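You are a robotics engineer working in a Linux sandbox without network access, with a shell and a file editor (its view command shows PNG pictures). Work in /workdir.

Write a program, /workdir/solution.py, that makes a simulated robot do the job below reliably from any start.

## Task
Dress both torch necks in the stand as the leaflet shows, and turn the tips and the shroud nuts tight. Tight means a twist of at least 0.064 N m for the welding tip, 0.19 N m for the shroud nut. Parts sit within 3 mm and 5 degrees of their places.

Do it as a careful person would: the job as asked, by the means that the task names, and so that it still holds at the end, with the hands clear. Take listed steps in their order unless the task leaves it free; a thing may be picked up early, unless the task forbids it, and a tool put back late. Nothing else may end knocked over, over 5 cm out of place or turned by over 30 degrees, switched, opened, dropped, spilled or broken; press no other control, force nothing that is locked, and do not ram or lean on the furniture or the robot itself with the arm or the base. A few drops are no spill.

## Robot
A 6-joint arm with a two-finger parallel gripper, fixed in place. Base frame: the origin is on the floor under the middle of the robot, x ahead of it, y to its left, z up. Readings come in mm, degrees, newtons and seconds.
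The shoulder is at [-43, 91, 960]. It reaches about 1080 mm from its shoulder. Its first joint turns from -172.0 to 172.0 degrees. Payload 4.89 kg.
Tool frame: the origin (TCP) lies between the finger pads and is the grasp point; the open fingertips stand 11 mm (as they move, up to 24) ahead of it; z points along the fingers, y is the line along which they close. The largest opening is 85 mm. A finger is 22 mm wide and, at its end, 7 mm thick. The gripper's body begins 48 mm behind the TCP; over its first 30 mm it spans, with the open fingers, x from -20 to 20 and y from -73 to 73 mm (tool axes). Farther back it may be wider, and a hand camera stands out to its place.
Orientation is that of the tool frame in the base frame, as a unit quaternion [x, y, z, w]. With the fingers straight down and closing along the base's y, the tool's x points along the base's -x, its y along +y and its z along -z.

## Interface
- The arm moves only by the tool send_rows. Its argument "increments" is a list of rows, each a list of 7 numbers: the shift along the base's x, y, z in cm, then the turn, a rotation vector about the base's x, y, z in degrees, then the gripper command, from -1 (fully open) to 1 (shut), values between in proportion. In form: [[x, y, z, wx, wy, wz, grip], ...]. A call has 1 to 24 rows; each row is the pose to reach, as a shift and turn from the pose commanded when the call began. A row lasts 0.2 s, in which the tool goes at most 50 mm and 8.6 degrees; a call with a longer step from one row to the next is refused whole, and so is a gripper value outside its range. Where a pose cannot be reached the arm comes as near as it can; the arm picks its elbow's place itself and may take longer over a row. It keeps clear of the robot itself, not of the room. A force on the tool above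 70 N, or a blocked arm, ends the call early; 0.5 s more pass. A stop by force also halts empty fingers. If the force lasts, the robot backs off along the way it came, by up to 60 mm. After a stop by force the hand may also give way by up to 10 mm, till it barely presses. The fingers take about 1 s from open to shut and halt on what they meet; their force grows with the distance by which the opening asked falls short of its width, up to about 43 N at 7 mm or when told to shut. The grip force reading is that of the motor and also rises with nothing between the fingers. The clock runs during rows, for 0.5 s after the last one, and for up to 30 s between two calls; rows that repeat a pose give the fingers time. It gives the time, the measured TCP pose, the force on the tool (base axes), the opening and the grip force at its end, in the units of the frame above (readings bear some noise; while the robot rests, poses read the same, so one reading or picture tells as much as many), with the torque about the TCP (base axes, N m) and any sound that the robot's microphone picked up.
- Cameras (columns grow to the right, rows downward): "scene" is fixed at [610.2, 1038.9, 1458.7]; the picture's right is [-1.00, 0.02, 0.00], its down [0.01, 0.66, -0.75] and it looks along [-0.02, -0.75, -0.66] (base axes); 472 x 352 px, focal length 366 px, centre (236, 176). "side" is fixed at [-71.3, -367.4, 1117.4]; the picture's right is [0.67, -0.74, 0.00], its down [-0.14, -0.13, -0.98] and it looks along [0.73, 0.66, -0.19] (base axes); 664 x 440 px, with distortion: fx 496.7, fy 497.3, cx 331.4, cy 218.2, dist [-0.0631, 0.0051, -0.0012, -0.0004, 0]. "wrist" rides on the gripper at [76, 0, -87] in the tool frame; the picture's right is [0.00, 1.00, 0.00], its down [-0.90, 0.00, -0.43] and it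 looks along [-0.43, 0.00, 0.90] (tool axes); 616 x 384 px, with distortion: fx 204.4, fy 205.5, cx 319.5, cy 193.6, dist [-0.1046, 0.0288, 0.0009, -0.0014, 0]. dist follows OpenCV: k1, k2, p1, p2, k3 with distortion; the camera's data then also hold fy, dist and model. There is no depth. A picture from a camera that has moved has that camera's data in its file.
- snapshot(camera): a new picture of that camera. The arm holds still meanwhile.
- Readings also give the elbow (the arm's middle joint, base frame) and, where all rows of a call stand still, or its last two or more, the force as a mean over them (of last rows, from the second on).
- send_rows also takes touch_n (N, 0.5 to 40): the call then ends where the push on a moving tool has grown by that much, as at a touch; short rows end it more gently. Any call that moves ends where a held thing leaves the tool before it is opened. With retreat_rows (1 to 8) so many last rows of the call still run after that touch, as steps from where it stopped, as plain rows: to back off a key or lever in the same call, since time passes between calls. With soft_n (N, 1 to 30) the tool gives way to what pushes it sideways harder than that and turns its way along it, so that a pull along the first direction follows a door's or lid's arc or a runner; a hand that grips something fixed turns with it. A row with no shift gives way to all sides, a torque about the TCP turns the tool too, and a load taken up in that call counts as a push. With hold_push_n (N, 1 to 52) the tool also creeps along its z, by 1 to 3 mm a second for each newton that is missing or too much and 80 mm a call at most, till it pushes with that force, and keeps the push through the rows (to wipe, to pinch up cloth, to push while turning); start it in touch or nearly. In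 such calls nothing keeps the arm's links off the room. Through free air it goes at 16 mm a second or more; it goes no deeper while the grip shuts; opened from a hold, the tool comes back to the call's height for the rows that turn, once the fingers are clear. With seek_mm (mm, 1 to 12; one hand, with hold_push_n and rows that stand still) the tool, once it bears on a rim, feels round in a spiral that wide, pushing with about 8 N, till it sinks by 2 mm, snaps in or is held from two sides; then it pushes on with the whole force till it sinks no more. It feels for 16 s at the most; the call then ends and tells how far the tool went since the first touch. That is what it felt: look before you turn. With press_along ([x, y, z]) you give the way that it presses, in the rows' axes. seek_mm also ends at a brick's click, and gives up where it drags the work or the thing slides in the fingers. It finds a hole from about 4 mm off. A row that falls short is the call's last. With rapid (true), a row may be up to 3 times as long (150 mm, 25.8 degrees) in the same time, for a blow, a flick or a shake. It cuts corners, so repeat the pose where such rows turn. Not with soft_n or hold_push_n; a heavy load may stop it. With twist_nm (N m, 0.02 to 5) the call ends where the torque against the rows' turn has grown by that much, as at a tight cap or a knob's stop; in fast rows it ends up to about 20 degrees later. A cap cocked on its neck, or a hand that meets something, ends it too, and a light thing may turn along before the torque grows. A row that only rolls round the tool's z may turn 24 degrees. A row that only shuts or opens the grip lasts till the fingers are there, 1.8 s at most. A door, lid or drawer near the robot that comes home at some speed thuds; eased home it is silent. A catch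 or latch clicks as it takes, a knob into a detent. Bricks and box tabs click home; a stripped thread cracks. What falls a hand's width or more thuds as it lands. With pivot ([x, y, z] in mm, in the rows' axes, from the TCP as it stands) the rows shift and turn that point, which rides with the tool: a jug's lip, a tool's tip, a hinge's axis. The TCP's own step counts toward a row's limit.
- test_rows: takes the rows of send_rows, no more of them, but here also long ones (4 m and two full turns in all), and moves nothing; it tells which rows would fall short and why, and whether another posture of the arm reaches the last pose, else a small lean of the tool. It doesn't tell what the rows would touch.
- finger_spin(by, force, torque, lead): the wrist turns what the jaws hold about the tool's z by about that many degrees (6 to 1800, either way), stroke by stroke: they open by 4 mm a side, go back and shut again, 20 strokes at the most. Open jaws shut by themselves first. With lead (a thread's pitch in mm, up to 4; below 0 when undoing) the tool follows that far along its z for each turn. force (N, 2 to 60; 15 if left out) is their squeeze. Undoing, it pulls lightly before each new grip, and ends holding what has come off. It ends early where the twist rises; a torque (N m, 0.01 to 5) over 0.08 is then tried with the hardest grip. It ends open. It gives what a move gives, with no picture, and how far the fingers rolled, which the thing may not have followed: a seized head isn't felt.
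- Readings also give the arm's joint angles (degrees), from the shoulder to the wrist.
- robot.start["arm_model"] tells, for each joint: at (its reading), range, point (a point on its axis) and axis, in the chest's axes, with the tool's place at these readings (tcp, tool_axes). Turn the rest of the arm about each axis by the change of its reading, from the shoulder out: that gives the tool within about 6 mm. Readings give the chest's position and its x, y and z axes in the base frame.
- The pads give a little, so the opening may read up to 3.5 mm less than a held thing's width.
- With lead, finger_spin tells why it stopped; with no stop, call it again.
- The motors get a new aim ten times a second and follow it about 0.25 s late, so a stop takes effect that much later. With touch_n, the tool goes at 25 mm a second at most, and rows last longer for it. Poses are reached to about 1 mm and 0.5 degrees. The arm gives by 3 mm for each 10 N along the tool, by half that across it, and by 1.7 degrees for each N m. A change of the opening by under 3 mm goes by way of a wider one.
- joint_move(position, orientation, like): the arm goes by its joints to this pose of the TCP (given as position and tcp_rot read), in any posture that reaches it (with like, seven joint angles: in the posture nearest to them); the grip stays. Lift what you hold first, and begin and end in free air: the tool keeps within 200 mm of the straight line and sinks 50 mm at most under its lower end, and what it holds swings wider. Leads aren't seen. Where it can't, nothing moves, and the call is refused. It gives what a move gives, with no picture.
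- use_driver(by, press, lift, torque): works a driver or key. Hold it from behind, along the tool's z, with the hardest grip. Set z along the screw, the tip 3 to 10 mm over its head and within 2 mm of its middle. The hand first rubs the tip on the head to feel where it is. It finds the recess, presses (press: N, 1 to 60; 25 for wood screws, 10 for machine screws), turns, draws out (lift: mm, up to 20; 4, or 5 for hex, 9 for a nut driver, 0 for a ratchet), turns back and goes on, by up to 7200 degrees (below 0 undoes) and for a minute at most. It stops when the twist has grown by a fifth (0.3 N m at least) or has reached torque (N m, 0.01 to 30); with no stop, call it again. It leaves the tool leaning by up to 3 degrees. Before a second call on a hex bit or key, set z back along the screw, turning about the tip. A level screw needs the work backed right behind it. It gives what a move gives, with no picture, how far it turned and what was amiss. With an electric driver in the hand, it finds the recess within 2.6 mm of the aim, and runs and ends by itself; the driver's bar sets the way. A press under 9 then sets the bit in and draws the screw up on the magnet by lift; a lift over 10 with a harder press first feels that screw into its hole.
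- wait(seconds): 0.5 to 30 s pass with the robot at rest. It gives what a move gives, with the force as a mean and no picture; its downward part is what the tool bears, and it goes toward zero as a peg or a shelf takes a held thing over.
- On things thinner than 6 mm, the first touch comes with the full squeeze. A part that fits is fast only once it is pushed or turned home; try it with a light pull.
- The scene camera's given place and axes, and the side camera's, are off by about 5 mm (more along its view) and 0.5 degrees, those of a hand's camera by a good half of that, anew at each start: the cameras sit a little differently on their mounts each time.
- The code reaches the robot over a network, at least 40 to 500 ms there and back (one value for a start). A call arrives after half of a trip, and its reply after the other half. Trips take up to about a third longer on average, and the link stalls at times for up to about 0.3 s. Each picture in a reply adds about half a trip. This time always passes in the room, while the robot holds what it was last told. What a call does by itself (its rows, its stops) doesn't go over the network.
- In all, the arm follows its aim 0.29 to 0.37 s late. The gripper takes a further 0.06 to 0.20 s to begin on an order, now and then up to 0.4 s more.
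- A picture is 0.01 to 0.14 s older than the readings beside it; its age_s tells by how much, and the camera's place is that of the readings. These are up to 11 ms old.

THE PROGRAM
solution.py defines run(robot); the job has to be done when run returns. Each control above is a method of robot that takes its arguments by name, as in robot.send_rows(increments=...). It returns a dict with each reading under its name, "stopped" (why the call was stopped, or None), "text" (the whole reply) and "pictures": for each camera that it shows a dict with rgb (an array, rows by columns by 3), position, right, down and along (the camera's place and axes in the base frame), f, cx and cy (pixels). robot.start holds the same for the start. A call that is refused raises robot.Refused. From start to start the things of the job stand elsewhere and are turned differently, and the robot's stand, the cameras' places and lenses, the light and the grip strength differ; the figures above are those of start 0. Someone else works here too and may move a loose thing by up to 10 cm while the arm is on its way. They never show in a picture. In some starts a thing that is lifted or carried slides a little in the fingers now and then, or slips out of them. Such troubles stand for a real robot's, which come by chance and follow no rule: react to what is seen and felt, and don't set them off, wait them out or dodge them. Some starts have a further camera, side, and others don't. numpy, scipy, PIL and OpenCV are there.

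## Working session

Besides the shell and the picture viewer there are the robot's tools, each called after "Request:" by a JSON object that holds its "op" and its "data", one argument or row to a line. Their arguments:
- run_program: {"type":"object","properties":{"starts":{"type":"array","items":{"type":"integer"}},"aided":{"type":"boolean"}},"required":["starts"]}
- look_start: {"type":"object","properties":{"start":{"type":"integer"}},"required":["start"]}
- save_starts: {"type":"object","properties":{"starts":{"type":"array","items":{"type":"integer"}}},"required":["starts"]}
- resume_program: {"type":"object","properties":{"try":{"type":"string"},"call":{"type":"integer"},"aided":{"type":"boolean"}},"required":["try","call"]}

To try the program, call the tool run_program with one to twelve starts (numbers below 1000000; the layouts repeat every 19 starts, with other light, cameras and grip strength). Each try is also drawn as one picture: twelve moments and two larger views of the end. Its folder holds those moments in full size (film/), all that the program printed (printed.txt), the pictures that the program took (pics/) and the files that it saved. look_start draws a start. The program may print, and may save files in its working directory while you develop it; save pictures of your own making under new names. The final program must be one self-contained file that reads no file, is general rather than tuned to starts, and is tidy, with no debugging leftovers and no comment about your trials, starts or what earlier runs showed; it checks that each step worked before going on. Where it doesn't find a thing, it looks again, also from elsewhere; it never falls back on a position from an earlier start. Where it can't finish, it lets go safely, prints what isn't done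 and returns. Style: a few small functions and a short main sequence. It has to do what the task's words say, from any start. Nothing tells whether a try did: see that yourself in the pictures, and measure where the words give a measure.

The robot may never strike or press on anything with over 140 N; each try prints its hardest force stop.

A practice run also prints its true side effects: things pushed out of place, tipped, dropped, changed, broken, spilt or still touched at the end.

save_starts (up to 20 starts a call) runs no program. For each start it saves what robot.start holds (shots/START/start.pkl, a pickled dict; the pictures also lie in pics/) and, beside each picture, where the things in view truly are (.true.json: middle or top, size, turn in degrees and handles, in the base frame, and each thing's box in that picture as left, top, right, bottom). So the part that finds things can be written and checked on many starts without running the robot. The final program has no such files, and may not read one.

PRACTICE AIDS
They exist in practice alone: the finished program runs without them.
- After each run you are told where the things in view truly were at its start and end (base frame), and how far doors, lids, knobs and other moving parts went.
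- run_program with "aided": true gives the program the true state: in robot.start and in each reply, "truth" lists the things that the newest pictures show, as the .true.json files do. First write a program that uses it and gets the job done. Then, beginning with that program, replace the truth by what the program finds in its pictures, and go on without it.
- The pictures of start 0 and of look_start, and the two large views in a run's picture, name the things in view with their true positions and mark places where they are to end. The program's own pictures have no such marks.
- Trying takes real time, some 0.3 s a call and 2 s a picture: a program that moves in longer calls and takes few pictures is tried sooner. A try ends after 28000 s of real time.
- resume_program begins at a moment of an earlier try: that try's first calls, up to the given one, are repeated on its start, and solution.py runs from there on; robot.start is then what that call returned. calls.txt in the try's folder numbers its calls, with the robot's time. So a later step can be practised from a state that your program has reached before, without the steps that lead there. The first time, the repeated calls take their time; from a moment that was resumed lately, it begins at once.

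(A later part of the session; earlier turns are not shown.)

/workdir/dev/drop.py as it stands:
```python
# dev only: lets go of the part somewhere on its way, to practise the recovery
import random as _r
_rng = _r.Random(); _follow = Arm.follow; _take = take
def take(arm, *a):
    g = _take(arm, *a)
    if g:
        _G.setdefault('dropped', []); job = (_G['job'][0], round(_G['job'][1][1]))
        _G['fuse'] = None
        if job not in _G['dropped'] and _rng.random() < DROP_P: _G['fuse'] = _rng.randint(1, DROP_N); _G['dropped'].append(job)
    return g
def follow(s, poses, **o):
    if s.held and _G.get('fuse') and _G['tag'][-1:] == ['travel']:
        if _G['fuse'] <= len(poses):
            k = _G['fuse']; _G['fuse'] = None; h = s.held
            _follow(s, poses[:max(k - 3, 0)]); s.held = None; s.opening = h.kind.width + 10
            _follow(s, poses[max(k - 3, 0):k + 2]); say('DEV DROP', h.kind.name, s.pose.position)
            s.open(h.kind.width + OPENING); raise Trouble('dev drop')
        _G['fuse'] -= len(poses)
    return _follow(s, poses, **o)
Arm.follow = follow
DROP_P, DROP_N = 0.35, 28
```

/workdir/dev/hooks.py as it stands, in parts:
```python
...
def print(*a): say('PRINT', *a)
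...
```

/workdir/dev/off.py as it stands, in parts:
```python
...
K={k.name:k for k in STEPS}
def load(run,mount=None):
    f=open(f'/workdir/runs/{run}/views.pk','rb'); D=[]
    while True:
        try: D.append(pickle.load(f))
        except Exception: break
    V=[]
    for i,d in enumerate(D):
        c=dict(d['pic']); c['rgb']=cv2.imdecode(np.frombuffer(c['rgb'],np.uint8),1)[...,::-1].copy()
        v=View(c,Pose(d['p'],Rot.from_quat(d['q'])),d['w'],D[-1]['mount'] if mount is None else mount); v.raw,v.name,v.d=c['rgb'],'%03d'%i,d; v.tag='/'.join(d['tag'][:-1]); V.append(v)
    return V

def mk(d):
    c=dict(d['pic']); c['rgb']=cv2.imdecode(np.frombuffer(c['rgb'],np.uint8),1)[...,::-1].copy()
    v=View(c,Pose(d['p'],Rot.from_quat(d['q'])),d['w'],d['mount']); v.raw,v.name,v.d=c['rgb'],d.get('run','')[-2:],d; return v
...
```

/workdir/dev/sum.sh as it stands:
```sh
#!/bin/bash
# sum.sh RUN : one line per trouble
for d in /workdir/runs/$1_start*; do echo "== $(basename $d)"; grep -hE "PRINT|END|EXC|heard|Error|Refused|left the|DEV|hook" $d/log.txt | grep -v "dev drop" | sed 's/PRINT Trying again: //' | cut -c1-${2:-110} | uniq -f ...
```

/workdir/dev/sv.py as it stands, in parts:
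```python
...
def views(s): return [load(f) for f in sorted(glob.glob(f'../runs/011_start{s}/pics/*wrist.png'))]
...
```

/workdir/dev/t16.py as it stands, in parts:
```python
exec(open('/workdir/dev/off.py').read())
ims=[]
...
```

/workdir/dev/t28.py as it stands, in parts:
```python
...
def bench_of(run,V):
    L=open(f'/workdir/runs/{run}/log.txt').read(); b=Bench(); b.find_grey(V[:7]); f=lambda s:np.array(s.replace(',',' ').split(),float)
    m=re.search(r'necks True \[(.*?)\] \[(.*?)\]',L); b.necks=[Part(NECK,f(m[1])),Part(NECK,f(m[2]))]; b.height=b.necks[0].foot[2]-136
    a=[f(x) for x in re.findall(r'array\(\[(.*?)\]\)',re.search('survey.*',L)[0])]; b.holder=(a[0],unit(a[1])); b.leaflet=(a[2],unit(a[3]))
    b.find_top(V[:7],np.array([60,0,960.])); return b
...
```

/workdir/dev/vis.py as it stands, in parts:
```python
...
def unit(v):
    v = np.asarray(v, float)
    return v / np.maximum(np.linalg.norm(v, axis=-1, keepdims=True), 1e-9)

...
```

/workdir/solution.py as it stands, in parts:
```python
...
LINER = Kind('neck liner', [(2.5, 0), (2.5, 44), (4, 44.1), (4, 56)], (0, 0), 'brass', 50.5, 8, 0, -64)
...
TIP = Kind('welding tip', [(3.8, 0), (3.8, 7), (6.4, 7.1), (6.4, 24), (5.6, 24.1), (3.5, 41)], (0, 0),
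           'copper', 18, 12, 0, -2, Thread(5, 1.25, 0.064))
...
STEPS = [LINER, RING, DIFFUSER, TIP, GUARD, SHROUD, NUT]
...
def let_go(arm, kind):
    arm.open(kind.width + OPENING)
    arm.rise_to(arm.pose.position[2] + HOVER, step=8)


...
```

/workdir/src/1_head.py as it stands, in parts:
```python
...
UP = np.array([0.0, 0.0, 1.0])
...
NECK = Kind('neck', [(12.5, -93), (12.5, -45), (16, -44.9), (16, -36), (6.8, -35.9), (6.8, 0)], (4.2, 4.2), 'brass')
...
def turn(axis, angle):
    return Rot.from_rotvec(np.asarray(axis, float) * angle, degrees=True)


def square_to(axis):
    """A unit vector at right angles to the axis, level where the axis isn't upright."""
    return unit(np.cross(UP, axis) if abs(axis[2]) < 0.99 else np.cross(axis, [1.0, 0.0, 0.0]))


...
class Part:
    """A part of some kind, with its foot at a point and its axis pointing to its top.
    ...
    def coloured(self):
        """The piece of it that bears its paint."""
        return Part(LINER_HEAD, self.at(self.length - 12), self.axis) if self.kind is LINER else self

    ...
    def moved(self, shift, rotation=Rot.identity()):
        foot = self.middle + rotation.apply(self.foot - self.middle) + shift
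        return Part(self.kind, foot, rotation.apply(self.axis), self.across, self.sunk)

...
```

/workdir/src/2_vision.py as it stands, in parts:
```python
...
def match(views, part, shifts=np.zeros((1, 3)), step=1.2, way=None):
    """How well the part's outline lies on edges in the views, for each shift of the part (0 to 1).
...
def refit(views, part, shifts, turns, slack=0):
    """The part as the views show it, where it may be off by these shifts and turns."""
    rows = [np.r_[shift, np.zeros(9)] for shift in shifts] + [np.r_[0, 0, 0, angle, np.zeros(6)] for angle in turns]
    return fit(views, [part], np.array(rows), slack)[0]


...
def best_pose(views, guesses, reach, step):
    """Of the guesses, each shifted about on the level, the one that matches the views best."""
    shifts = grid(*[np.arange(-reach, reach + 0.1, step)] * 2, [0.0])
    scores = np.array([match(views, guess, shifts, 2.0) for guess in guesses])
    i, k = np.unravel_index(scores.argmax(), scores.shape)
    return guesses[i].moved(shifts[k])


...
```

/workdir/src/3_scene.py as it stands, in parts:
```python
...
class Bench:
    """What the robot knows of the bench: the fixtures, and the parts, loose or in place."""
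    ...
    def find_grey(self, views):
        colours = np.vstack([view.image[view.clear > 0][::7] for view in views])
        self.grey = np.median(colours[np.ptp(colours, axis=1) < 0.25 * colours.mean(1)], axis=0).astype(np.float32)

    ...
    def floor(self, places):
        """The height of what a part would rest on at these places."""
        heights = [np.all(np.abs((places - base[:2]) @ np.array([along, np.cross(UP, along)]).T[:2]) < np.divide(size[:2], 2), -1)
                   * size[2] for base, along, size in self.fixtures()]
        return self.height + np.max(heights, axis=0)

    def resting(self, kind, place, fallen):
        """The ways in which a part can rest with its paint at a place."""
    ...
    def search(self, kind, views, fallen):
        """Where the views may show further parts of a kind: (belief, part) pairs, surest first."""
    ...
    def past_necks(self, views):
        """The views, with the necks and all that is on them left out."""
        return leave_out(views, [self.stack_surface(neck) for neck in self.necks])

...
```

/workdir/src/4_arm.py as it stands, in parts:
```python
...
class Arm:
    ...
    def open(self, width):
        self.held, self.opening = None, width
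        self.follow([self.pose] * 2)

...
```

```bash
cd /workdir; cat > dev/quick.py <<'E'

STEPS[:] = [LINER, TIP]; DROP_P = 0.75
def screw(arm, bench, neck, kind):
    if arm.held: let_go(arm, kind)
E
./build.sh dev/hooks.py dev/drop.py dev/quick.py; cat build.sh; tail -8 solution.py; cd dev; OMP_NUM_THREADS=1 python t37.py 3 & OMP_NUM_THREADS=1 python t37.py 14; wait
```

```text
1392 solution.py
#!/bin/bash
# build.sh [extra files]: final = no args
cd /workdir; cat src/[1-9]_*.py "$@" > solution.py; python3 -m py_compile solution.py && wc -l solution.py
        _G['fuse'] -= len(poses)
    return _follow(s, poses, **o)
Arm.follow = follow
DROP_P, DROP_N = 0.35, 28

STEPS[:] = [LINER, TIP]; DROP_P = 0.75
def screw(arm, bench, neck, kind):
    if arm.held: let_go(arm, kind)
3
     35s
     [820. 261.]
     [820. 141.]
     insulator ring [958. 488.] [ 20. 899.  27. -25.   4.   9.] lean 25 clear 9 179
14
     37s
     [770. 460.]
     [770. 340.]
     insulator ring [892. 600.] [ 28. 901.  27. -25.   1.   2.] lean 25 clear 11 185
     gas diffuser [774. 588.] [ 32. 895.  49.  -5.  -1. -16.] lean 5 clear 71 196
     spatter guard [844. 531.] [ 27. 895.  45. -10.  -2. -11.] lean 10 clear 19 170
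```

Request:
{"op": "run_program", "data": {
  "starts": [190,191,194,196,204,199,202,186],
  "aided": true
}}

```text
start 190: the program ran to its end; ended at 801 s after 373 calls; force stops 0; side effects: none; picture: runs/032_start190/film.png
truly, at the start (base frame, mm): neck liner middle [783.0, 133.0, 772.0], turned -100.0 degrees; insulator ring middle [703.0, 456.0, 747.0], turned -88.0 degrees; gas diffuser middle [823.0, 457.0, 750.0], turned 125.0 degrees; spatter guard middle [623.0, 614.0, 747.0], turned 158.0 degrees; gas shroud middle [658.0, 51.0, 776.0], turned 113.0 degrees; neck liner middle [776.0, 89.0, 772.0], turned -100.0 degrees; insulator ring middle [579.0, 495.0, 747.0], turned -117.0 degrees; gas diffuser middle [909.0, 380.0, 750.0], turned -148.0 degrees; spatter guard middle [854.0, 538.0, 747.0], turned -115.0 degrees; gas shroud middle [637.0, 158.0, 776.0], turned 102.0 degrees; welding tip middle [768.0, 44.0, 802.0], turned -10.0 degrees; shroud nut middle [710.0, 238.0, 748.0], turned -173.0 degrees; welding tip middle [760.0, 0.0, 802.0], turned -10.0 degrees; shroud nut middle [867.0, -111.0, 748.0], turned -176.0 degrees; tip holder middle [772.0, 67.0, 764.0], turned -100.0 degrees
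truly, at the end (base frame, mm): neck liner middle [820.0, 360.0, 840.0], turned -79.0 degrees; insulator ring middle [703.0, 456.0, 747.0], turned -88.0 degrees; gas diffuser middle [823.0, 457.0, 750.0], turned 125.0 degrees; spatter guard middle [623.0, 614.0, 747.0], turned 158.0 degrees; gas shroud middle [658.0, 51.0, 776.0], turned 113.0 degrees; neck liner middle [893.0, 229.0, 743.0], turned -78.0 degrees; insulator ring middle [579.0, 495.0, 747.0], turned -117.0 degrees; gas diffuser middle [909.0, 380.0, 750.0], turned -148.0 degrees; spatter guard middle [854.0, 538.0, 747.0], turned -115.0 degrees; gas shroud middle [637.0, 158.0, 776.0], turned 102.0 degrees; welding tip middle [767.0, 44.0, 802.0], turned -10.0 degrees; shroud nut middle [710.0, 238.0, 748.0], turned -173.0 degrees; welding tip middle [760.0, 0.0, 802.0], turned -10.0 degrees; shroud nut middle [867.0, -111.0, 748.0], turned -176.0 degrees; leaflet middle [1088.0, 273.0, 873.0], turned -95.0 degrees; tip holder middle [771.0, 67.0, 764.0], turned -100.0 degrees

start 191: the program ran to its end; ended at 564 s after 262 calls; force stops 0; side effects: none; picture: runs/032_start191/film.png
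truly, at the start (base frame, mm): insulator ring middle [628.0, 290.0, 747.0], turned 137.0 degrees; gas diffuser middle [833.0, 330.0, 750.0], turned -179.0 degrees; spatter guard middle [544.0, 357.0, 747.0], turned -47.0 degrees; gas shroud middle [781.0, 280.0, 776.0], turned 46.0 degrees; insulator ring middle [634.0, 376.0, 747.0], turned -80.0 degrees; gas diffuser middle [818.0, 383.0, 750.0], turned -59.0 degrees; spatter guard middle [475.0, 436.0, 747.0], turned -62.0 degrees; gas shroud middle [804.0, 148.0, 776.0], turned 66.0 degrees; welding tip middle [823.0, -41.0, 802.0], turned 16.0 degrees; shroud nut middle [629.0, -112.0, 748.0], turned -56.0 degrees; welding tip middle [836.0, -84.0, 802.0], turned 16.0 degrees; shroud nut middle [780.0, -168.0, 748.0], turned -51.0 degrees
truly, at the end (base frame, mm): insulator ring middle [628.0, 290.0, 747.0], turned 137.0 degrees; gas diffuser middle [833.0, 330.0, 750.0], turned -179.0 degrees; spatter guard middle [544.0, 357.0, 747.0], turned -47.0 degrees; gas shroud middle [781.0, 280.0, 776.0], turned 46.0 degrees; insulator ring middle [634.0, 376.0, 747.0], turned -80.0 degrees; gas diffuser middle [818.0, 383.0, 750.0], turned -59.0 degrees; spatter guard middle [475.0, 436.0, 747.0], turned -62.0 degrees; gas shroud middle [804.0, 148.0, 776.0], turned 66.0 degrees; welding tip middle [720.0, 310.0, 895.0], turned 45.0 degrees; shroud nut middle [629.0, -112.0, 748.0], turned -56.0 degrees; welding tip middle [720.0, 190.0, 895.0], turned -161.0 degrees; shroud nut middle [780.0, -168.0, 748.0], turned -51.0 degrees; leaflet middle [996.0, 223.0, 873.0], turned -95.0 degrees; tip holder middle [817.0, -20.0, 764.0], turned -74.0 degrees

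start 194: the program ran to its end; ended at 702 s after 343 calls; force stops 0; side effects: none; picture: runs/032_start194/film.png
truly, at the start (base frame, mm): neck liner middle [839.0, 235.0, 772.0], turned -107.0 degrees; insulator ring middle [623.0, 449.0, 747.0], turned -6.0 degrees; gas diffuser middle [762.0, 702.0, 750.0], turned -89.0 degrees; spatter guard middle [760.0, 623.0, 747.0], turned 5.0 degrees; gas shroud middle [531.0, 76.0, 776.0], turned -42.0 degrees; neck liner middle [826.0, 192.0, 772.0], turned -107.0 degrees; insulator ring middle [525.0, 532.0, 747.0], turned 108.0 degrees; gas diffuser middle [751.0, 552.0, 750.0], turned -110.0 degrees; spatter guard middle [564.0, 604.0, 747.0], turned -112.0 degrees; gas shroud middle [638.0, -4.0, 776.0], turned 81.0 degrees; welding tip middle [813.0, 149.0, 802.0], turned -17.0 degrees; shroud nut middle [660.0, 248.0, 748.0], turned -114.0 degrees; welding tip middle [800.0, 106.0, 802.0], turned -17.0 degrees; shroud nut middle [807.0, 18.0, 748.0], turned 131.0 degrees; tip holder middle [820.0, 170.0, 764.0], turned -107.0 degrees
truly, at the end (base frame, mm): neck liner middle [720.0, 460.0, 840.0], turned -81.0 degrees; insulator ring middle [623.0, 449.0, 747.0], turned -6.0 degrees; gas diffuser middle [762.0, 702.0, 750.0], turned -89.0 degrees; spatter guard middle [760.0, 623.0, 747.0], turned 5.0 degrees; gas shroud middle [531.0, 76.0, 776.0], turned -42.0 degrees; neck liner middle [720.0, 340.0, 840.0], turned -98.0 degrees; insulator ring middle [525.0, 532.0, 747.0], turned 108.0 degrees; gas diffuser middle [751.0, 552.0, 750.0], turned -110.0 degrees; spatter guard middle [564.0, 604.0, 747.0], turned -112.0 degrees; gas shroud middle [638.0, -4.0, 776.0],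 turned 81.0 degrees; welding tip middle [720.0, 340.0, 895.0], turned 40.0 degrees; shroud nut middle [660.0, 248.0, 748.0], turned -114.0 degrees; welding tip middle [720.0, 460.0, 895.0], turned 15.0 degrees; shroud nut middle [807.0, 18.0, 748.0], turned 131.0 degrees; tip holder middle [820.0, 170.0, 764.0], turned -107.0 degrees; leaflet middle [997.0, 382.0, 873.0], turned -90.0 degrees

start 196: the program ran to its end; ended at 1167 s after 497 calls; force stops 0; side effects: none; picture: runs/032_start196/film.png
truly, at the start (base frame, mm): insulator ring middle [755.0, 402.0, 747.0], turned -114.0 degrees; gas diffuser middle [547.0, 274.0, 750.0], turned -152.0 degrees; spatter guard middle [598.0, 244.0, 747.0], turned 41.0 degrees; gas shroud middle [610.0, -153.0, 776.0], turned -51.0 degrees; insulator ring middle [756.0, 473.0, 747.0], turned -69.0 degrees; gas diffuser middle [582.0, 533.0, 750.0], turned 38.0 degrees; spatter guard middle [539.0, 410.0, 747.0], turned -175.0 degrees; gas shroud middle [626.0, -1.0, 776.0], turned 52.0 degrees; welding tip middle [804.0, 38.0, 802.0], turned -8.0 degrees; shroud nut middle [917.0, -52.0, 748.0], turned 73.0 degrees; welding tip middle [798.0, -7.0, 802.0], turned -8.0 degrees; shroud nut middle [786.0, 331.0, 748.0], turned -116.0 degrees
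truly, at the end (base frame, mm): neck liner middle [899.0, 355.0, 743.0], turned 177.0 degrees; insulator ring middle [755.0, 402.0, 747.0], turned -114.0 degrees; gas diffuser middle [547.0, 274.0, 750.0], turned -152.0 degrees; spatter guard middle [598.0, 244.0, 747.0], turned 41.0 degrees; gas shroud middle [610.0, -153.0, 776.0], turned -51.0 degrees; insulator ring middle [756.0, 473.0, 747.0], turned -69.0 degrees; gas diffuser middle [582.0, 533.0, 750.0], turned 38.0 degrees; spatter guard middle [539.0, 410.0, 747.0], turned -175.0 degrees; gas shroud middle [626.0, -1.0, 776.0], turned 52.0 degrees; welding tip middle [804.0, 38.0, 802.0], turned -8.0 degrees; shroud nut middle [917.0, -52.0, 748.0], turned 73.0 degrees; welding tip middle [798.0, -7.0, 802.0], turned -8.0 degrees; shroud nut middle [786.0, 331.0, 748.0], turned -116.0 degrees; leaflet middle [1000.0, 232.0, 873.0], turned -90.0 degrees; tip holder middle [808.0, 60.0, 764.0], turned -98.0 degrees

start 204: the program ran to its end; ended at 771 s after 380 calls; force stops 0; side effects: none; picture: runs/032_start204/film.png
truly, at the start (base frame, mm): neck liner middle [832.0, 212.0, 772.0], turned -91.0 degrees; insulator ring middle [892.0, 600.0, 747.0], turned -103.0 degrees; gas diffuser middle [682.0, 477.0, 750.0], turned 20.0 degrees; spatter guard middle [648.0, 622.0, 747.0], turned -88.0 degrees; gas shroud middle [734.0, 238.0, 776.0], turned -178.0 degrees; neck liner middle [831.0, 167.0, 772.0], turned -91.0 degrees; insulator ring middle [689.0, 397.0, 747.0], turned -21.0 degrees; gas diffuser middle [774.0, 588.0, 750.0], turned 76.0 degrees; spatter guard middle [844.0, 531.0, 747.0], turned -129.0 degrees; gas shroud middle [705.0, 152.0, 776.0],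 turned -175.0 degrees; welding tip middle [830.0, 122.0, 802.0], turned -1.0 degrees; shroud nut middle [854.0, -25.0, 748.0], turned -37.0 degrees; welding tip middle [830.0, 77.0, 802.0], turned -1.0 degrees; shroud nut middle [608.0, -17.0, 748.0], turned 135.0 degrees
truly, at the end (base frame, mm): neck liner middle [770.0, 340.0, 840.0], turned 177.0 degrees; insulator ring middle [892.0, 600.0, 747.0], turned -103.0 degrees; gas diffuser middle [682.0, 477.0, 750.0], turned 20.0 degrees; spatter guard middle [648.0, 622.0, 747.0], turned -88.0 degrees; gas shroud middle [734.0, 238.0, 776.0], turned -178.0 degrees; neck liner middle [770.0, 460.0, 840.0], turned -90.0 degrees; insulator ring middle [689.0, 397.0, 747.0], turned -21.0 degrees; gas diffuser middle [774.0, 588.0, 750.0], turned 76.0 degrees; spatter guard middle [844.0, 531.0, 747.0], turned -129.0 degrees; gas shroud middle [705.0, 152.0, 776.0], turned -175.0 degrees; welding tip middle [770.0, 460.0, 895.0], turned 29.0 degrees; shroud nut middle [854.0, -25.0, 748.0], turned -37.0 degrees; welding tip middle [770.0, 340.0, 895.0], turned 30.0 degrees; shroud nut middle [608.0, -17.0, 748.0], turned 135.0 degrees; leaflet middle [1004.0, 322.0, 873.0], turned -89.0 degrees; tip holder middle [831.0, 144.0, 764.0], turned -91.0 degrees

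start 199: the program ran to its end; ended at 409 s after 211 calls; force stops 0; side effects: none; picture: runs/032_start199/film.png
truly, at the start (base frame, mm): neck liner middle [881.0, 44.0, 772.0], turned -103.0 degrees; insulator ring middle [904.0, 344.0, 747.0], turned -2.0 degrees; gas diffuser middle [894.0, 254.0, 750.0], turned 52.0 degrees; spatter guard middle [586.0, 279.0, 747.0], turned -35.0 degrees; gas shroud middle [683.0, -55.0, 776.0], turned 165.0 degrees; neck liner middle [872.0, 0.0, 772.0], turned -103.0 degrees; insulator ring middle [686.0, 330.0, 747.0], turned 172.0 degrees; gas diffuser middle [830.0, 459.0, 750.0], turned 159.0 degrees; spatter guard middle [664.0, 191.0, 747.0], turned 37.0 degrees; gas shroud middle [695.0, 38.0, 776.0], turned 27.0 degrees; welding tip middle [862.0, -44.0, 802.0], turned -13.0 degrees; shroud nut middle [672.0, 123.0, 748.0], turned -49.0 degrees; welding tip middle [852.0, -88.0, 802.0], turned -13.0 degrees; shroud nut middle [659.0, 265.0, 748.0], turned 143.0 degrees; tip holder middle [867.0, -22.0, 764.0], turned -103.0 degrees
truly, at the end (base frame, mm): neck liner middle [770.0, 310.0, 840.0], turned -89.0 degrees; insulator ring middle [904.0, 344.0, 747.0], turned -2.0 degrees; gas diffuser middle [894.0, 254.0, 750.0], turned 52.0 degrees; spatter guard middle [586.0, 279.0, 747.0], turned -35.0 degrees; gas shroud middle [683.0, -55.0, 776.0], turned 165.0 degrees; neck liner middle [770.0, 190.0, 840.0], turned -87.0 degrees; insulator ring middle [686.0, 330.0, 747.0], turned 172.0 degrees; gas diffuser middle [830.0, 459.0, 750.0], turned 159.0 degrees; spatter guard middle [664.0, 191.0, 747.0], turned 37.0 degrees; gas shroud middle [695.0, 38.0, 776.0], turned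 27.0 degrees; welding tip middle [770.0, 310.0, 895.0], turned 15.0 degrees; shroud nut middle [672.0, 123.0, 748.0], turned -49.0 degrees; welding tip middle [770.0, 190.0, 895.0], turned 15.0 degrees; shroud nut middle [659.0, 265.0, 748.0], turned 143.0 degrees; tip holder middle [867.0, -22.0, 764.0], turned -103.0 degrees; leaflet middle [1053.0, 288.0, 873.0], turned -92.0 degrees

start 202: the program ran to its end; ended at 980 s after 487 calls; force stops 0; side effects: none; picture: runs/032_start202/film.png
truly, at the start (base frame, mm): neck liner middle [830.0, 186.0, 772.0], turned -108.0 degrees; insulator ring middle [591.0, 409.0, 747.0], turned 146.0 degrees; gas diffuser middle [862.0, 295.0, 750.0], turned 64.0 degrees; spatter guard middle [798.0, 364.0, 747.0], turned -101.0 degrees; gas shroud middle [584.0, 124.0, 776.0], turned 45.0 degrees; neck liner middle [816.0, 143.0, 772.0], turned -108.0 degrees; insulator ring middle [556.0, 477.0, 747.0], turned 59.0 degrees; gas diffuser middle [804.0, 646.0, 750.0], turned 43.0 degrees; spatter guard middle [649.0, 435.0, 747.0], turned 33.0 degrees; gas shroud middle [604.0, -46.0, 776.0], turned 138.0 degrees; welding tip middle [802.0, 100.0, 802.0], turned -18.0 degrees; shroud nut middle [697.0, 87.0, 748.0], turned -165.0 degrees; welding tip middle [788.0, 57.0, 802.0], turned -18.0 degrees; shroud nut middle [654.0, 286.0, 748.0], turned -12.0 degrees; tip holder middle [809.0, 122.0, 764.0], turned -108.0 degrees
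truly, at the end (base frame, mm): neck liner middle [720.0, 360.0, 840.0], turned -57.0 degrees; insulator ring middle [591.0, 409.0, 747.0], turned 146.0 degrees; gas diffuser middle [862.0, 295.0, 750.0], turned 64.0 degrees; spatter guard middle [798.0, 364.0, 747.0], turned -101.0 degrees; gas shroud middle [584.0, 124.0, 776.0], turned 45.0 degrees; neck liner middle [720.0, 240.0, 840.0], turned -62.0 degrees; insulator ring middle [556.0, 477.0, 747.0], turned 59.0 degrees; gas diffuser middle [804.0, 646.0, 750.0], turned 43.0 degrees; spatter guard middle [649.0, 435.0, 747.0], turned 33.0 degrees; gas shroud middle [604.0, -46.0, 776.0], turned 138.0 degrees; welding tip middle [782.0, 207.0, 746.0], turned 43.0 degrees; shroud nut middle [697.0, 87.0, 748.0], turned -165.0 degrees; welding tip middle [720.0, 360.0, 895.0], turned 0.0 degrees; shroud nut middle [654.0, 286.0, 748.0], turned -12.0 degrees; tip holder middle [809.0, 121.0, 764.0], turned -108.0 degrees; leaflet middle [997.0, 368.0, 873.0], turned -92.0 degrees

start 186: the program ran to its end; ended at 803 s after 404 calls; force stops 0; side effects: none; picture: runs/032_start186/film.png
truly, at the start (base frame, mm): insulator ring middle [803.0, 419.0, 747.0], turned 28.0 degrees; gas diffuser middle [674.0, 460.0, 750.0], turned 165.0 degrees; spatter guard middle [804.0, 629.0, 747.0], turned 141.0 degrees; gas shroud middle [576.0, 265.0, 776.0], turned -15.0 degrees; insulator ring middle [624.0, 482.0, 747.0], turned 139.0 degrees; gas diffuser middle [576.0, 363.0, 750.0], turned 2.0 degrees; spatter guard middle [831.0, 271.0, 747.0], turned 130.0 degrees; gas shroud middle [862.0, -115.0, 776.0], turned -105.0 degrees; welding tip middle [784.0, -28.0, 802.0], turned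 16.0 degrees; shroud nut middle [634.0, 182.0, 748.0], turned 37.0 degrees; welding tip middle [797.0, -71.0, 802.0], turned 16.0 degrees; shroud nut middle [831.0, 332.0, 748.0], turned -176.0 degrees
truly, at the end (base frame, mm): insulator ring middle [803.0, 419.0, 747.0], turned 28.0 degrees; gas diffuser middle [674.0, 460.0, 750.0], turned 165.0 degrees; spatter guard middle [804.0, 629.0, 747.0], turned 141.0 degrees; gas shroud middle [576.0, 265.0, 776.0], turned -15.0 degrees; insulator ring middle [624.0, 482.0, 747.0], turned 139.0 degrees; gas diffuser middle [576.0, 363.0, 750.0], turned 2.0 degrees; spatter guard middle [831.0, 271.0, 747.0], turned 130.0 degrees; gas shroud middle [862.0, -115.0, 776.0], turned -105.0 degrees; welding tip middle [720.0, 360.0, 895.0], turned 31.0 degrees; shroud nut middle [634.0, 182.0, 748.0], turned 37.0 degrees; welding tip middle [720.0, 240.0, 895.0], turned 75.0 degrees; shroud nut middle [831.0, 332.0, 748.0], turned -176.0 degrees; tip holder middle [778.0, -7.0, 764.0], turned -74.0 degrees; leaflet middle [994.0, 359.0, 873.0], turned -86.0 degrees
```

```bash
cd /workdir; dev/sum.sh 032; for s in 190 196 202; do echo == $s; grep -v "search\|on neck" runs/032_start$s/log.txt | grep -A14 "DEV DROP" | tail -24 | cut -c1-170; done
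```

```text
== 032_start186
 135.1 DEV DROP neck liner [759.63 176.29 862.26]
 282.4 DEV DROP neck liner [733.19 206.   944.26]
 496.0 DEV DROP welding tip [763.41 240.62 898.28]
 621.6 DEV DROP welding tip [792.75   0.1  839.78]
 694.1    REPLY insert/travel stopped in row 6: the held thing left the tool; the commanded pose is now the me
 698.4 the welding tip slipped.
 802.1 PRINT Both necks are dressed, and their tips and nuts are tight.
 803.5 END real 576
== 032_start190
 135.7 DEV DROP neck liner [782.53 132.39 843.21]
 283.6 DEV DROP neck liner [810.13 196.01 928.26]
 407.6 the neck liner doesn't show on the neck.
 460.3 there is no room to grip the neck liner.
 728.8 the fingers missed the neck liner.
 795.6 there is no room to grip the neck liner.
 795.6 PRINT Giving up: the neck liner could not be fitted. Not fitted: neck liner, welding tip, welding tip.
 801.3 END real 609
== 032_start191
 228.6 DEV DROP neck liner [810.23   2.7  843.21]
 424.7 DEV DROP welding tip [738.85 161.   914.28]
 562.1 PRINT Both necks are dressed, and their tips and nuts are tight.
 563.6 END real 374
== 032_start194
 154.3 DEV DROP neck liner [779.63 367.06 862.05]
 360.3    REPLY insert/travel heard: thud
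 362.1 DEV DROP welding tip [739.71 419.9  895.58]
 493.7    REPLY lay_out/travel stopped in row 3: the held thing left the tool; the commanded pose is now the m
 496.9 the welding tip slipped.
 585.8    REPLY lay_out/travel stopped in row 5: the held thing left the tool; the commanded pose is now the m
 589.4 the welding tip slipped.
 700.8 PRINT Both necks are dressed, and their tips and nuts are tight.
 702.2 END real 497
== 032_start196
 149.1 DEV DROP neck liner [787.59 197.04 878.35]
 251.9    REPLY insert/travel heard: thud
 255.7 the neck liner slipped.
 481.2 there is no room to grip the neck liner.
 935.6 the fingers missed the neck liner.
1044.5 DEV DROP neck liner [890.85 393.93 803.06]
1165.0 the fingers missed the neck liner.
1165.0 PRINT Giving up: the neck liner could not be fitted. Not fitted: neck liner, welding tip, welding tip.
1166.6 END real 713
== 032_start199
 144.3 DEV DROP neck liner [880.99  43.46 850.47]
 407.9 PRINT Both necks are dressed, and their tips and nuts are tight.
 409.3 END real 265
== 032_start202
 143.2    REPLY insert/travel heard: thud
 145.3 DEV DROP neck liner [728.06 350.21 960.26]
 283.7 DEV DROP neck liner [746.51 216.55 928.26]
 412.8    REPLY insert/travel heard: thud
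 414.5 DEV DROP welding tip [754.44 285.42 878.28]
 493.9 the fingers missed the welding tip.
 591.1 there is no room to grip the welding tip.
 972.8 PRINT Giving up: the welding tip could not be fitted. Not fitted: welding tip.
 979.7 END real 734
== 032_start204
 151.9 DEV DROP neck liner [812.83 329.09 907.26]
 306.0 DEV DROP neck liner [844.68 329.09 864.33]
 583.7    REPLY insert/travel heard: thud
 585.5 DEV DROP welding tip [770.29 339.53 927.78]
 769.2 PRINT Both necks are dressed, and their tips and nuts are tight.
 770.6 END real 532
== 190
 205.9   match 0.63 neck liner [782.7 133.5 773.5] ax [-0.03 -0.    1.  ] TRUE d=[-0.3  0.5  1.5] tilt 0
 205.9  plan axis [-0.  0. -1.] w 8 roll 150 149
 233.2   held [0. 0. 0.] TRUE d=[-0.2 -0.3  2. ] tilt 2
 236.6   entered [0. 0.] F [ 0.06 -0.25  0.01]
 241.6   lowered [819.7 360.  901.6] F [-1.2  1.3  0.5]
 252.6 ## neck liner real 183
 252.6  plan axis [ 0.  0. -1.] w 8 roll 124 142
 264.6   match 0.60 neck liner [774.4  89.  772.1] ax [0. 0. 1.] TRUE d=[-1.6 -0.   0.1] tilt 0
 264.6  plan axis [ 0.  0. -1.] w 8 roll 124 127
 283.6 DEV DROP neck liner [810.13 196.01 928.26]
 285.3 PRINT Trying again: dev drop.
 340.4   belief 0.41 neck liner [823.5 134.3 742.9] ax [ 0.62 -0.79  0.04] TRUE d=[-1.5  0.3 -0.1] tilt 88
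 340.4 add True neck liner [823.5 134.3 742.9] ax [ 0.62 -0.79  0.04] TRUE d=[-1.5  0.3 -0.1] tilt 88
 340.4  plan axis [ 0.71 -0.   -0.71] w 8 roll 147 123
 353.0   match 0.53 neck liner [823.5 134.3 742.9] ax [ 0.62 -0.79  0.04] TRUE d=[-1.5  0.3 -0.1] tilt 88
 353.0  plan axis [ 0.71 -0.   -0.71] w 8 roll 147 142
 386.2   held [-2.1 -0.   2.1] TRUE d=[-5.6  3.  -1.8] tilt 12
 389.5   entered [0. 0.] F [-0.16  0.14  0.22]
 394.6   lowered [800.8 250.1 898.4] F [ 3.4 -2.9  3.7]
 407.6 PRINT Trying again: the neck liner doesn't show on the neck.
 460.3   belief 0.51 neck liner [892.1 226.8 743.4] ax [1.   0.01 0.02] TRUE d=[-0.9 -0.2  0.4] tilt 88
 460.3 add True neck liner [892.1 226.8 743.4] ax [1.   0.01 0.02] TRUE d=[-0.9 -0.2  0.4] tilt 88
 460.3  plan NONE neck liner [892.1 226.8 743.4] ax [1.   0.01 0.02]
 460.3  plan NONE neck liner [892.1 226.8 743.4] ax [1.   0.01 0.02]
== 196
 220.0 add True neck liner [802.8 179.8 743.1] ax [-0.14  0.99  0.06] TRUE d=[ 0.8 -0.2  0.1] tilt 88
 220.0  plan axis [-0.71 -0.   -0.71] w 8 roll 77 128
 233.2   match 0.50 neck liner [802.8 179.8 743.1] ax [-0.14  0.99  0.06] TRUE d=[ 0.8 -0.2  0.1] tilt 88
 233.2  plan axis [-0.71 -0.   -0.71] w 8 roll 77 50
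 251.9    REPLY insert/travel heard: thud
 255.7 PRINT Trying again: the neck liner slipped.
 313.7   belief 0.01 neck liner [719.7 161.7 776.7] ax [-1.    0.01 -0.06] TRUE d=[-91.3  79.7   4.7] tilt 0
 404.1   belief 0.53 neck liner [897.5 406.9 744.2] ax [-0.02  1.    0.04] TRUE d=[ 1.5 -0.1  1.2] tilt 88
 404.1 add True neck liner [897.5 406.9 744.2] ax [-0.02  1.    0.04] TRUE d=[ 1.5 -0.1  1.2] tilt 88
 404.1  plan NONE neck liner [897.5 406.9 744.2] ax [-0.02  1.    0.04]
 404.1  plan axis [ 0.  0. -1.] w 8 roll -116 -120
 421.0   match 0.67 neck liner [810.4  81.5 772.2] ax [0. 0. 1.] TRUE d=[-0.6 -0.5  0.2] tilt 0
--
1044.5 DEV DROP neck liner [890.85 393.93 803.06]
1046.3 PRINT Trying again: dev drop.
1134.1   belief 0.57 neck liner [900.2 395.9 746.1] ax [-0.01  1.   -0.07] TRUE d=[3.2 0.9 3.1] tilt 88
1134.1 add True neck liner [900.2 395.9 746.1] ax [-0.01  1.   -0.07] TRUE d=[3.2 0.9 3.1] tilt 88
1134.1  plan NONE neck liner [900.2 395.9 746.1] ax [-0.01  1.   -0.07]
1134.1  plan axis [-0.  1.  0.] w 56 roll -18 38
1149.3   match 0.61 neck liner [900.2 395.9 746.1] ax [-0.01  1.   -0.07] TRUE d=[3.2 0.9 3.1] tilt 88
1149.3  plan axis [-0.  1.  0.] w 56 roll -18 38
1165.0 PRINT Trying again: the fingers missed the neck liner.
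1165.0 PRINT Giving up: the neck liner could not be fitted. Not fitted: neck liner, welding tip, welding tip.
1166.6 END real 713
== 202
 351.9  plan axis [-0. -0. -1.] w 8 roll 130 126
 372.0   held [0. 0. 0.] TRUE d=[-0.1 -0.1  1.9] tilt 0
 374.9   entered [0. 0.] F [-0.09  0.08 -0.23]
 379.7   lowered [719.9 239.3 901.5] F [-0.1 -0.1  0.6]
 390.5 ## welding tip real 310
 390.5  plan axis [ 0.  0. -1.] w 12 roll 105 147
 400.0   match 0.45 welding tip [801.6 100.6 801.6] ax [0. 0. 1.] TRUE d=[-0.4  0.6 -0.4] tilt 0
 400.0  plan axis [ 0.  0. -1.] w 12 roll 105 102
 412.8    REPLY insert/travel heard: thud
 414.5 DEV DROP welding tip [754.44 285.42 878.28]
 416.1 PRINT Trying again: dev drop.
 471.3   belief 0.32 welding tip [785.5 213.5 748. ] ax [ 0.92 -0.38  0.1 ] TRUE d=[0.5 0.5 2. ] tilt 90
 471.3 add True welding tip [785.5 213.5 748. ] ax [ 0.92 -0.38  0.1 ] TRUE d=[0.5 0.5 2. ] tilt 90
 471.3  plan axis [ 0.91 -0.   -0.42] w 12 roll 146 109
 482.5   belief 0.21 welding tip [785.5 213.5 748. ] ax [ 0.92 -0.38  0.1 ] TRUE d=[0.5 0.5 2. ] tilt 90
 482.5  plan axis [ 0.91 -0.   -0.42] w 12 roll 146 138
 493.9 PRINT Trying again: the fingers missed the welding tip.
 551.1   belief 0.33 welding tip [781.9 206.4 746.7] ax [ 0.68 -0.73  0.08] TRUE d=[-0.1 -0.6  0.7] tilt 90
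 551.1 add True welding tip [781.9 206.4 746.7] ax [ 0.68 -0.73  0.08] TRUE d=[-0.1 -0.6  0.7] tilt 90
 551.1  plan NONE welding tip [781.9 206.4 746.7] ax [ 0.68 -0.73  0.08]
 551.1  plan axis [ 0.  0. -1.] w 12 roll 108 117
 561.4   match 0.46 welding tip [787.9  57.5 801.6] ax [0. 0. 1.] TRUE d=[-0.1  0.5 -0.4] tilt 0
 561.4  plan axis [ 0.  0. -1.] w 12 roll 108 102
 584.0   held [0. 0. 0.] TRUE d=[-0.   0.   1.5] tilt 0
```

```bash
cd /workdir; cat > dev/t41.py <<'E'
"collect inspect cases"
exec(open('/workdir/dev/off.py').read())
import re
out=[]
f=lambda s:np.array(s.replace(',',' ').split(),float)
for d in sorted(glob.glob('/workdir/runs/0[123]*_start*')):
    if not os.path.exists(d+'/views.pk') or not os.path.exists(d+'/log.txt'): continue
    L=open(d+'/log.txt').read()
    m=re.search(r'necks True \[(.*?)\] \[(.*?)\]',L); sv=re.search('survey.*',L)
    if not m or not sv: continue
    a=[f(x) for x in re.findall(r'array\(\[(.*?)\]\)',sv[0])]
    adds=[(float(x[1]),x[2],f(x[3]),f(x[4]),f(x[5]),float(x[6])) for x in re.finditer(r'([\d.]+) add True (.*?) \[(.*?)\] ax \[(.*?)\] TRUE d=\[(.*?)\] tilt (\d+)',L)]
    if not adds or len(a)<4: continue
    fh=open(d+'/views.pk','rb'); D=[]
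    while True:
        try: D.append(pickle.load(fh))
        except Exception: break
    if len(D)<8: continue
    b=Bench(); b.find_grey([mk(x) for x in D[:7]])
    for t,name,mid,ax,dd,tilt in adds:
        I=[i for i,x in enumerate(D) if abs(x['t']-t)<0.06 and 'inspect' in x['tag']]
        if I: out.append(dict(run=d[-12:],t=t,name=name,mid=mid,ax=ax,true=mid-dd,tilt=tilt,views=D[I[0]-2:I[0]+1],necks=(f(m[1]),f(m[2])),holder=(a[0],a[1]),grey=b.grey))
pickle.dump(out,open('/tmp/insp.pk','wb'))
import collections
print(collections.Counter((o['name'],o['tilt']) for o in out))
E
cd dev; OMP_NUM_THREADS=1 python t41.py; ls -la /tmp/insp.pk
```

```text
Counter({('neck liner', 88.0): 47, ('welding tip', 90.0): 44, ('insulator ring', 0.0): 29, ('neck liner', 0.0): 18, ('shroud nut', 0.0): 16, ('spatter guard', 0.0): 14, ('gas diffuser', 0.0): 12, ('gas shroud', 0.0): 8, ('gas diffuser', 90.0): 5, ('welding tip', 0.0): 5, ('insulator ring', 180.0): 4, ('insulator ring', 90.0): 4, ('gas shroud', 91.0): 3, ('gas diffuser', 180.0): 3, ('insulator ring', 133.0): 1, ('insulator ring', 148.0): 1, ('spatter guard', 180.0): 1, ('shroud nut', 40.0): 1, ('shroud nut', 35.0): 1, ('welding tip', 60.0): 1, ('welding tip', 94.0): 1, ('neck liner', 72.0): 1})
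-rw-r--r-- 1 agent agent 185567203 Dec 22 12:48 /tmp/insp.pk
```

```bash
cd /workdir; cat > dev/t42.py <<'E'
"inspect variants"
exec(open('/workdir/dev/off.py').read())
C=pickle.load(open('/tmp/insp.pk','rb'))[int(sys.argv[1])::2]
res=[]
for c in C:
    bench=Bench(); bench.necks=[Part(NECK,n) for n in c['necks']]; bench.height=c['necks'][0][2]-136; bench.holder=(c['holder'][0],unit(c['holder'][1])); bench.grey=c['grey']
    kind=K[c['name']]; views=bench.past_necks([mk(d) for d in c['views']])
    old=Part(kind,c['mid']-unit(c['ax'])*kind.outer[-1][1]/2,c['ax'])
    best = lambda ways, count: sorted(ways, key=lambda way: -match(views, way)[0])[:count]
    ways = bench.resting(kind, old.coloured.middle[:2]+[1.3,-2.2], fallen=True)
    ways = best([best_pose(views, [way], 12, 2) for way in ways], 4)
    lying = [way.moved(0, turn(UP, angle)) for way in ways[:2] for angle in (0, 180) if abs(way.axis[2]) < 0.5]
    propped = [way.moved(UP * (way.length * abs(angle) / 115 - drop), turn(square_to(way.axis), angle))
               for way in lying for angle in (-14, -7, 0, 7, 14) for drop in {0, bench.floor(way.middle[:2]) - bench.height}]
    more = best([best_pose(views, [way], 4, 1) for way in propped], 4)
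    free = best([refit(views, way, np.diag([2, 2, 1.5]), np.diag([3, 3, 5])) for way in ways+more], 1)[0]
    flat = best([refit(views, way, np.diag([2, 2, 0.01]), [UP*5]) for way in ways], 1)[0]
    res.append((c['run'],c['t'],c['name'],c['tilt'],free.middle-c['true'],flat.middle-c['true'],match(views,free)[0],match(views,flat)[0],free.axis[2],flat.axis[2]))
pickle.dump(res,open(f'/tmp/res{sys.argv[1]}.pk','wb'))
E
cd dev; export OMP_NUM_THREADS=1; time (python t42.py 0 & python t42.py 1; wait); python - <<'E'
import pickle,numpy as np
np.set_printoptions(suppress=True,precision=1,linewidth=200)
R=sorted(pickle.load(open('/tmp/res0.pk','rb'))+pickle.load(open('/tmp/res1.pk','rb')),key=lambda r:r[7]/r[6])
for r in R[:40]: print(r[0],r[1],r[2],r[3],r[4],r[5],'%.2f ratio %.2f  az %.2f %.2f'%(r[6],r[7]/r[6],r[8],r[9]))
import collections
G=collections.defaultdict(list)
for r in R:
    if r[7]/r[6]>0.9: G[r[2],r[3]].append(np.r_[r[4],r[5]])
for k,v in G.items(): v=np.array(v); print(k,len(v),'rms',np.sqrt((v**2).mean(0)),'max',abs(v).max(0))
E
```

```text
/027_start93 1187.0 welding tip 60.0 [ 0.3  1.  -1.8] [ 0.6  2.7 -6.6] 0.27 ratio 0.74  az 0.32 0.00
/023_start42 453.4 neck liner 0.0 [ 75.9  22.7 -22.4] [ 74.9  12.1 -28.6] 0.46 ratio 0.82  az 0.14 0.03
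031_start196 318.2 neck liner 0.0 [1.1 0.2 1.6] [ 1.  -0.4  0.1] 0.65 ratio 0.85  az 1.00 1.00
032_start190 195.9 neck liner 0.0 [-0.1  0.5  1.6] [-0.5  0.3  0.1] 0.64 ratio 0.86  az 1.00 1.00
031_start201 242.9 neck liner 0.0 [ 0.5 -0.3  1.4] [0.3 0.3 0.1] 0.60 ratio 0.87  az 1.00 1.00
/024_start46 230.8 neck liner 0.0 [0.7 0.5 1.2] [ 0.1  0.6 -0.1] 0.66 ratio 0.89  az 1.00 1.00
/024_start42 249.0 neck liner 0.0 [-0.7 -0.2  1.7] [-0.7 -0.4  0.2] 0.46 ratio 0.89  az 1.00 1.00
/024_start57 283.2 neck liner 0.0 [-0.2 -0.3  1.4] [-0.3 -0.5  0.1] 0.63 ratio 0.89  az 1.00 1.00
032_start202 204.9 neck liner 0.0 [-0.2 -0.4  1.6] [-0.3 -0.2  0.2] 0.52 ratio 0.90  az 1.00 1.00
/027_start86 265.6 neck liner 0.0 [-0.3  0.2  1.5] [-0.2  0.3  0.2] 0.49 ratio 0.90  az 1.00 1.00
032_start202 341.1 neck liner 0.0 [0.1 0.2 2. ] [0.1 0.2 0.2] 0.57 ratio 0.90  az 1.00 1.00
/027_start91 1549.9 shroud nut 40.0 [ 0.6  1.4 -8.4] [  0.7   0.9 -11.4] 0.37 ratio 0.91  az 0.99 -1.00
032_start194 221.6 neck liner 0.0 [-0.3 -0.1  1.3] [-0.3 -0.2  0. ] 0.47 ratio 0.91  az 1.00 1.00
032_start199 205.2 neck liner 0.0 [0.9 0.3 1.2] [-0.   0.4  0.1] 0.60 ratio 0.91  az 1.00 1.00
031_start204 245.8 neck liner 0.0 [ 0.4 -0.9  1.2] [ 0.2 -0.9  0.1] 0.56 ratio 0.92  az 1.00 1.00
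032_start186 193.3 neck liner 0.0 [ 0.  -0.4  1.9] [ 0.2 -0.2  0.2] 0.48 ratio 0.92  az 1.00 1.00
/024_start41 216.6 neck liner 0.0 [ 0.6 -0.2  1.1] [-0.1  0.   0. ] 0.61 ratio 0.92  az 1.00 1.00
032_start196 1134.1 neck liner 88.0 [3.1 1.  3. ] [0.7 0.5 0.8] 0.57 ratio 0.93  az -0.07 0.03
/024_start46 645.9 insulator ring 148.0 [-1.7  0.2 -2.2] [-2.   0.5 -4. ] 0.41 ratio 0.93  az 1.00 1.00
032_start191 286.5 neck liner 0.0 [-0.4  0.1  1.2] [-0.9 -0.1  0.1] 0.64 ratio 0.93  az 1.00 1.00
031_start194 321.9 neck liner 0.0 [-1.1 -0.3  1.1] [-0.7 -0.2  0. ] 0.45 ratio 0.94  az 1.00 1.00
032_start186 339.0 neck liner 72.0 [ 0.3 -1.   2.2] [ 0.9 -1.7  4.7] 0.45 ratio 0.95  az 0.03 0.03
/024_start41 611.7 gas diffuser 90.0 [-1.2  0.6  1.7] [-0.8  0.7  0.1] 0.59 ratio 0.96  az -0.07 0.00
/023_start53 239.6 neck liner 0.0 [ 1.2 -0.6  0.8] [ 0.3 -0.7 -0.1] 0.62 ratio 0.96  az 1.00 1.00
/024_start46 454.9 insulator ring 133.0 [ 1.9  0.6 -4.3] [ 4.   0.7 -1. ] 0.37 ratio 0.96  az 1.00 0.00
032_start202 648.5 welding tip 90.0 [-0.1 -0.7  1.3] [-0.2 -0.5  0.6] 0.33 ratio 0.96  az 0.08 0.00
/027_start91 1717.5 shroud nut 35.0 [ 1.2  0.9 -7.4] [ 0.1  0.4 -9.4] 0.38 ratio 0.96  az 0.99 -1.00
/027_start94 1095.9 welding tip 90.0 [0.4 0.1 1.3] [ 0.3 -0.2  0.7] 0.35 ratio 0.96  az -0.02 0.00
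/024_start41 855.5 welding tip 0.0 [-0.1  0.1  0.8] [-0.2 -0.1 -0.4] 0.42 ratio 0.96  az 1.00 1.00
/027_start94 1411.3 welding tip 90.0 [-0.1  0.7  1.4] [-0.2  0.7  0.7] 0.41 ratio 0.97  az 0.02 -0.00
032_start202 471.3 welding tip 90.0 [0.5 0.5 1.9] [0.2 0.3 0.6] 0.32 ratio 0.97  az 0.10 0.00
/024_start41 1127.0 welding tip 0.0 [-0.3  0.7  1.2] [-0.3  0.6  0.6] 0.31 ratio 0.97  az 1.00 1.00
031_start195 1537.0 gas shroud 0.0 [ 0.8 -0.5  1.8] [ 0.8 -0.5  0.7] 0.57 ratio 0.97  az 1.00 1.00
031_start196 1360.8 welding tip 94.0 [10.4  5.3  8.2] [10.2  5.8  7.6] 0.19 ratio 0.97  az 1.00 1.00
/020_start55 449.5 gas diffuser 90.0 [-0.3 -0.2  1. ] [-0.  -0.2  0.1] 0.55 ratio 0.97  az -0.03 0.00
/027_start88 706.0 welding tip 90.0 [ 0.9 -0.3  0.2] [ 0.7 -0.5  0.5] 0.37 ratio 0.97  az 0.06 0.00
028_start100 876.5 spatter guard 0.0 [ 0.7 -0.   1.2] [0.6 0.1 0.1] 0.59 ratio 0.97  az 1.00 1.00
031_start204 1810.7 welding tip 90.0 [ 0.2 -0.2  0.2] [ 0.3 -0.3  0.6] 0.34 ratio 0.97  az 0.04 0.00
032_start186 677.5 welding tip 90.0 [1.2 0.  1.1] [ 1.2 -0.1  0.6] 0.41 ratio 0.97  az 0.03 -0.00
032_start202 702.7 welding tip 90.0 [ 0.1 -0.6  0. ] [-0.  -0.6  0.6] 0.34 ratio 0.97  az 0.05 0.00
('neck liner', 0.0) 11 rms [0.6 0.4 1.4 0.4 0.4 0.2] max [1.2 0.9 2.  0.9 0.9 0.2]
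('shroud nut', 40.0) 1 rms [ 0.6  1.4  8.4  0.7  0.9 11.4] max [ 0.6  1.4  8.4  0.7  0.9 11.4]
('neck liner', 88.0) 47 rms [0.8 0.5 1.  0.7 0.5 0.7] max [3.1 1.  3.7 1.4 1.2 0.8]
('insulator ring', 148.0) 1 rms [1.7 0.2 2.2 2.  0.5 4. ] max [1.7 0.2 2.2 2.  0.5 4. ]
('neck liner', 72.0) 1 rms [0.3 1.  2.2 0.9 1.7 4.7] max [0.3 1.  2.2 0.9 1.7 4.7]
('gas diffuser', 90.0) 5 rms [0.6 0.5 1.2 0.4 0.5 0.2] max [1.2 0.7 1.7 0.8 0.7 0.2]
('insulator ring', 133.0) 1 rms [1.9 0.6 4.3 4.  0.7 1. ] max [1.9 0.6 4.3 4.  0.7 1. ]
('welding tip', 90.0) 44 rms [2.2 1.5 2.  2.  1.4 1.7] max [11.4  7.3  9.  11.5  7.5  7.6]
('shroud nut', 35.0) 1 rms [1.2 0.9 7.4 0.1 0.4 9.4] max [1.2 0.9 7.4 0.1 0.4 9.4]
('welding tip', 0.0) 5 rms [0.6 0.8 5.1 0.5 0.7 5.1] max [ 1.2  1.4 11.1  1.   1.3 11.3]
('gas shroud', 0.0) 8 rms [0.6 0.5 1.4 0.6 0.6 0.6] max [0.8 1.1 1.8 0.8 1.1 0.7]
('welding tip', 94.0) 1 rms [10.4  5.3  8.2 10.2  5.8  7.6] max [10.4  5.3  8.2 10.2  5.8  7.6]
('spatter guard', 0.0) 14 rms [0.4 0.5 0.8 0.4 0.5 0.1] max [0.7 0.8 1.3 0.6 0.9 0.3]
('gas shroud', 91.0) 3 rms [0.5 0.5 1.1 0.4 0.5 0.1] max [0.7 0.6 1.4 0.6 0.7 0.2]
('gas diffuser', 180.0) 3 rms [0.9 0.4 1.  0.9 0.4 0.1] max [1.3 0.6 1.2 1.3 0.5 0.1]
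('insulator ring', 0.0) 29 rms [0.4 0.4 0.9 0.4 0.4 0.2] max [1.  1.  1.4 1.  0.9 0.2]
('shroud nut', 0.0) 16 rms [0.6 0.5 0.2 0.5 0.5 0.4] max [1.1 1.  0.6 1.  1.  0.6]
('gas diffuser', 0.0) 12 rms [0.4 0.3 0.9 0.4 0.3 0.2] max [0.8 0.8 1.3 0.8 0.7 0.2]
('insulator ring', 90.0) 4 rms [0.3 0.5 0.7 0.3 0.5 0.1] max [0.5 0.9 0.8 0.5 0.9 0.2]
('insulator ring', 180.0) 4 rms [0.4 0.5 1.  0.5 0.6 0.3] max [0.7 0.7 1.2 0.8 0.8 0.3]
('spatter guard', 180.0) 1 rms [0.2 0.1 0.5 0.1 0.2 0. ] max [0.2 0.1 0.5 0.1 0.2 0. ]
real	4m12.312s
user	8m14.527s
sys	0m0.917s
```

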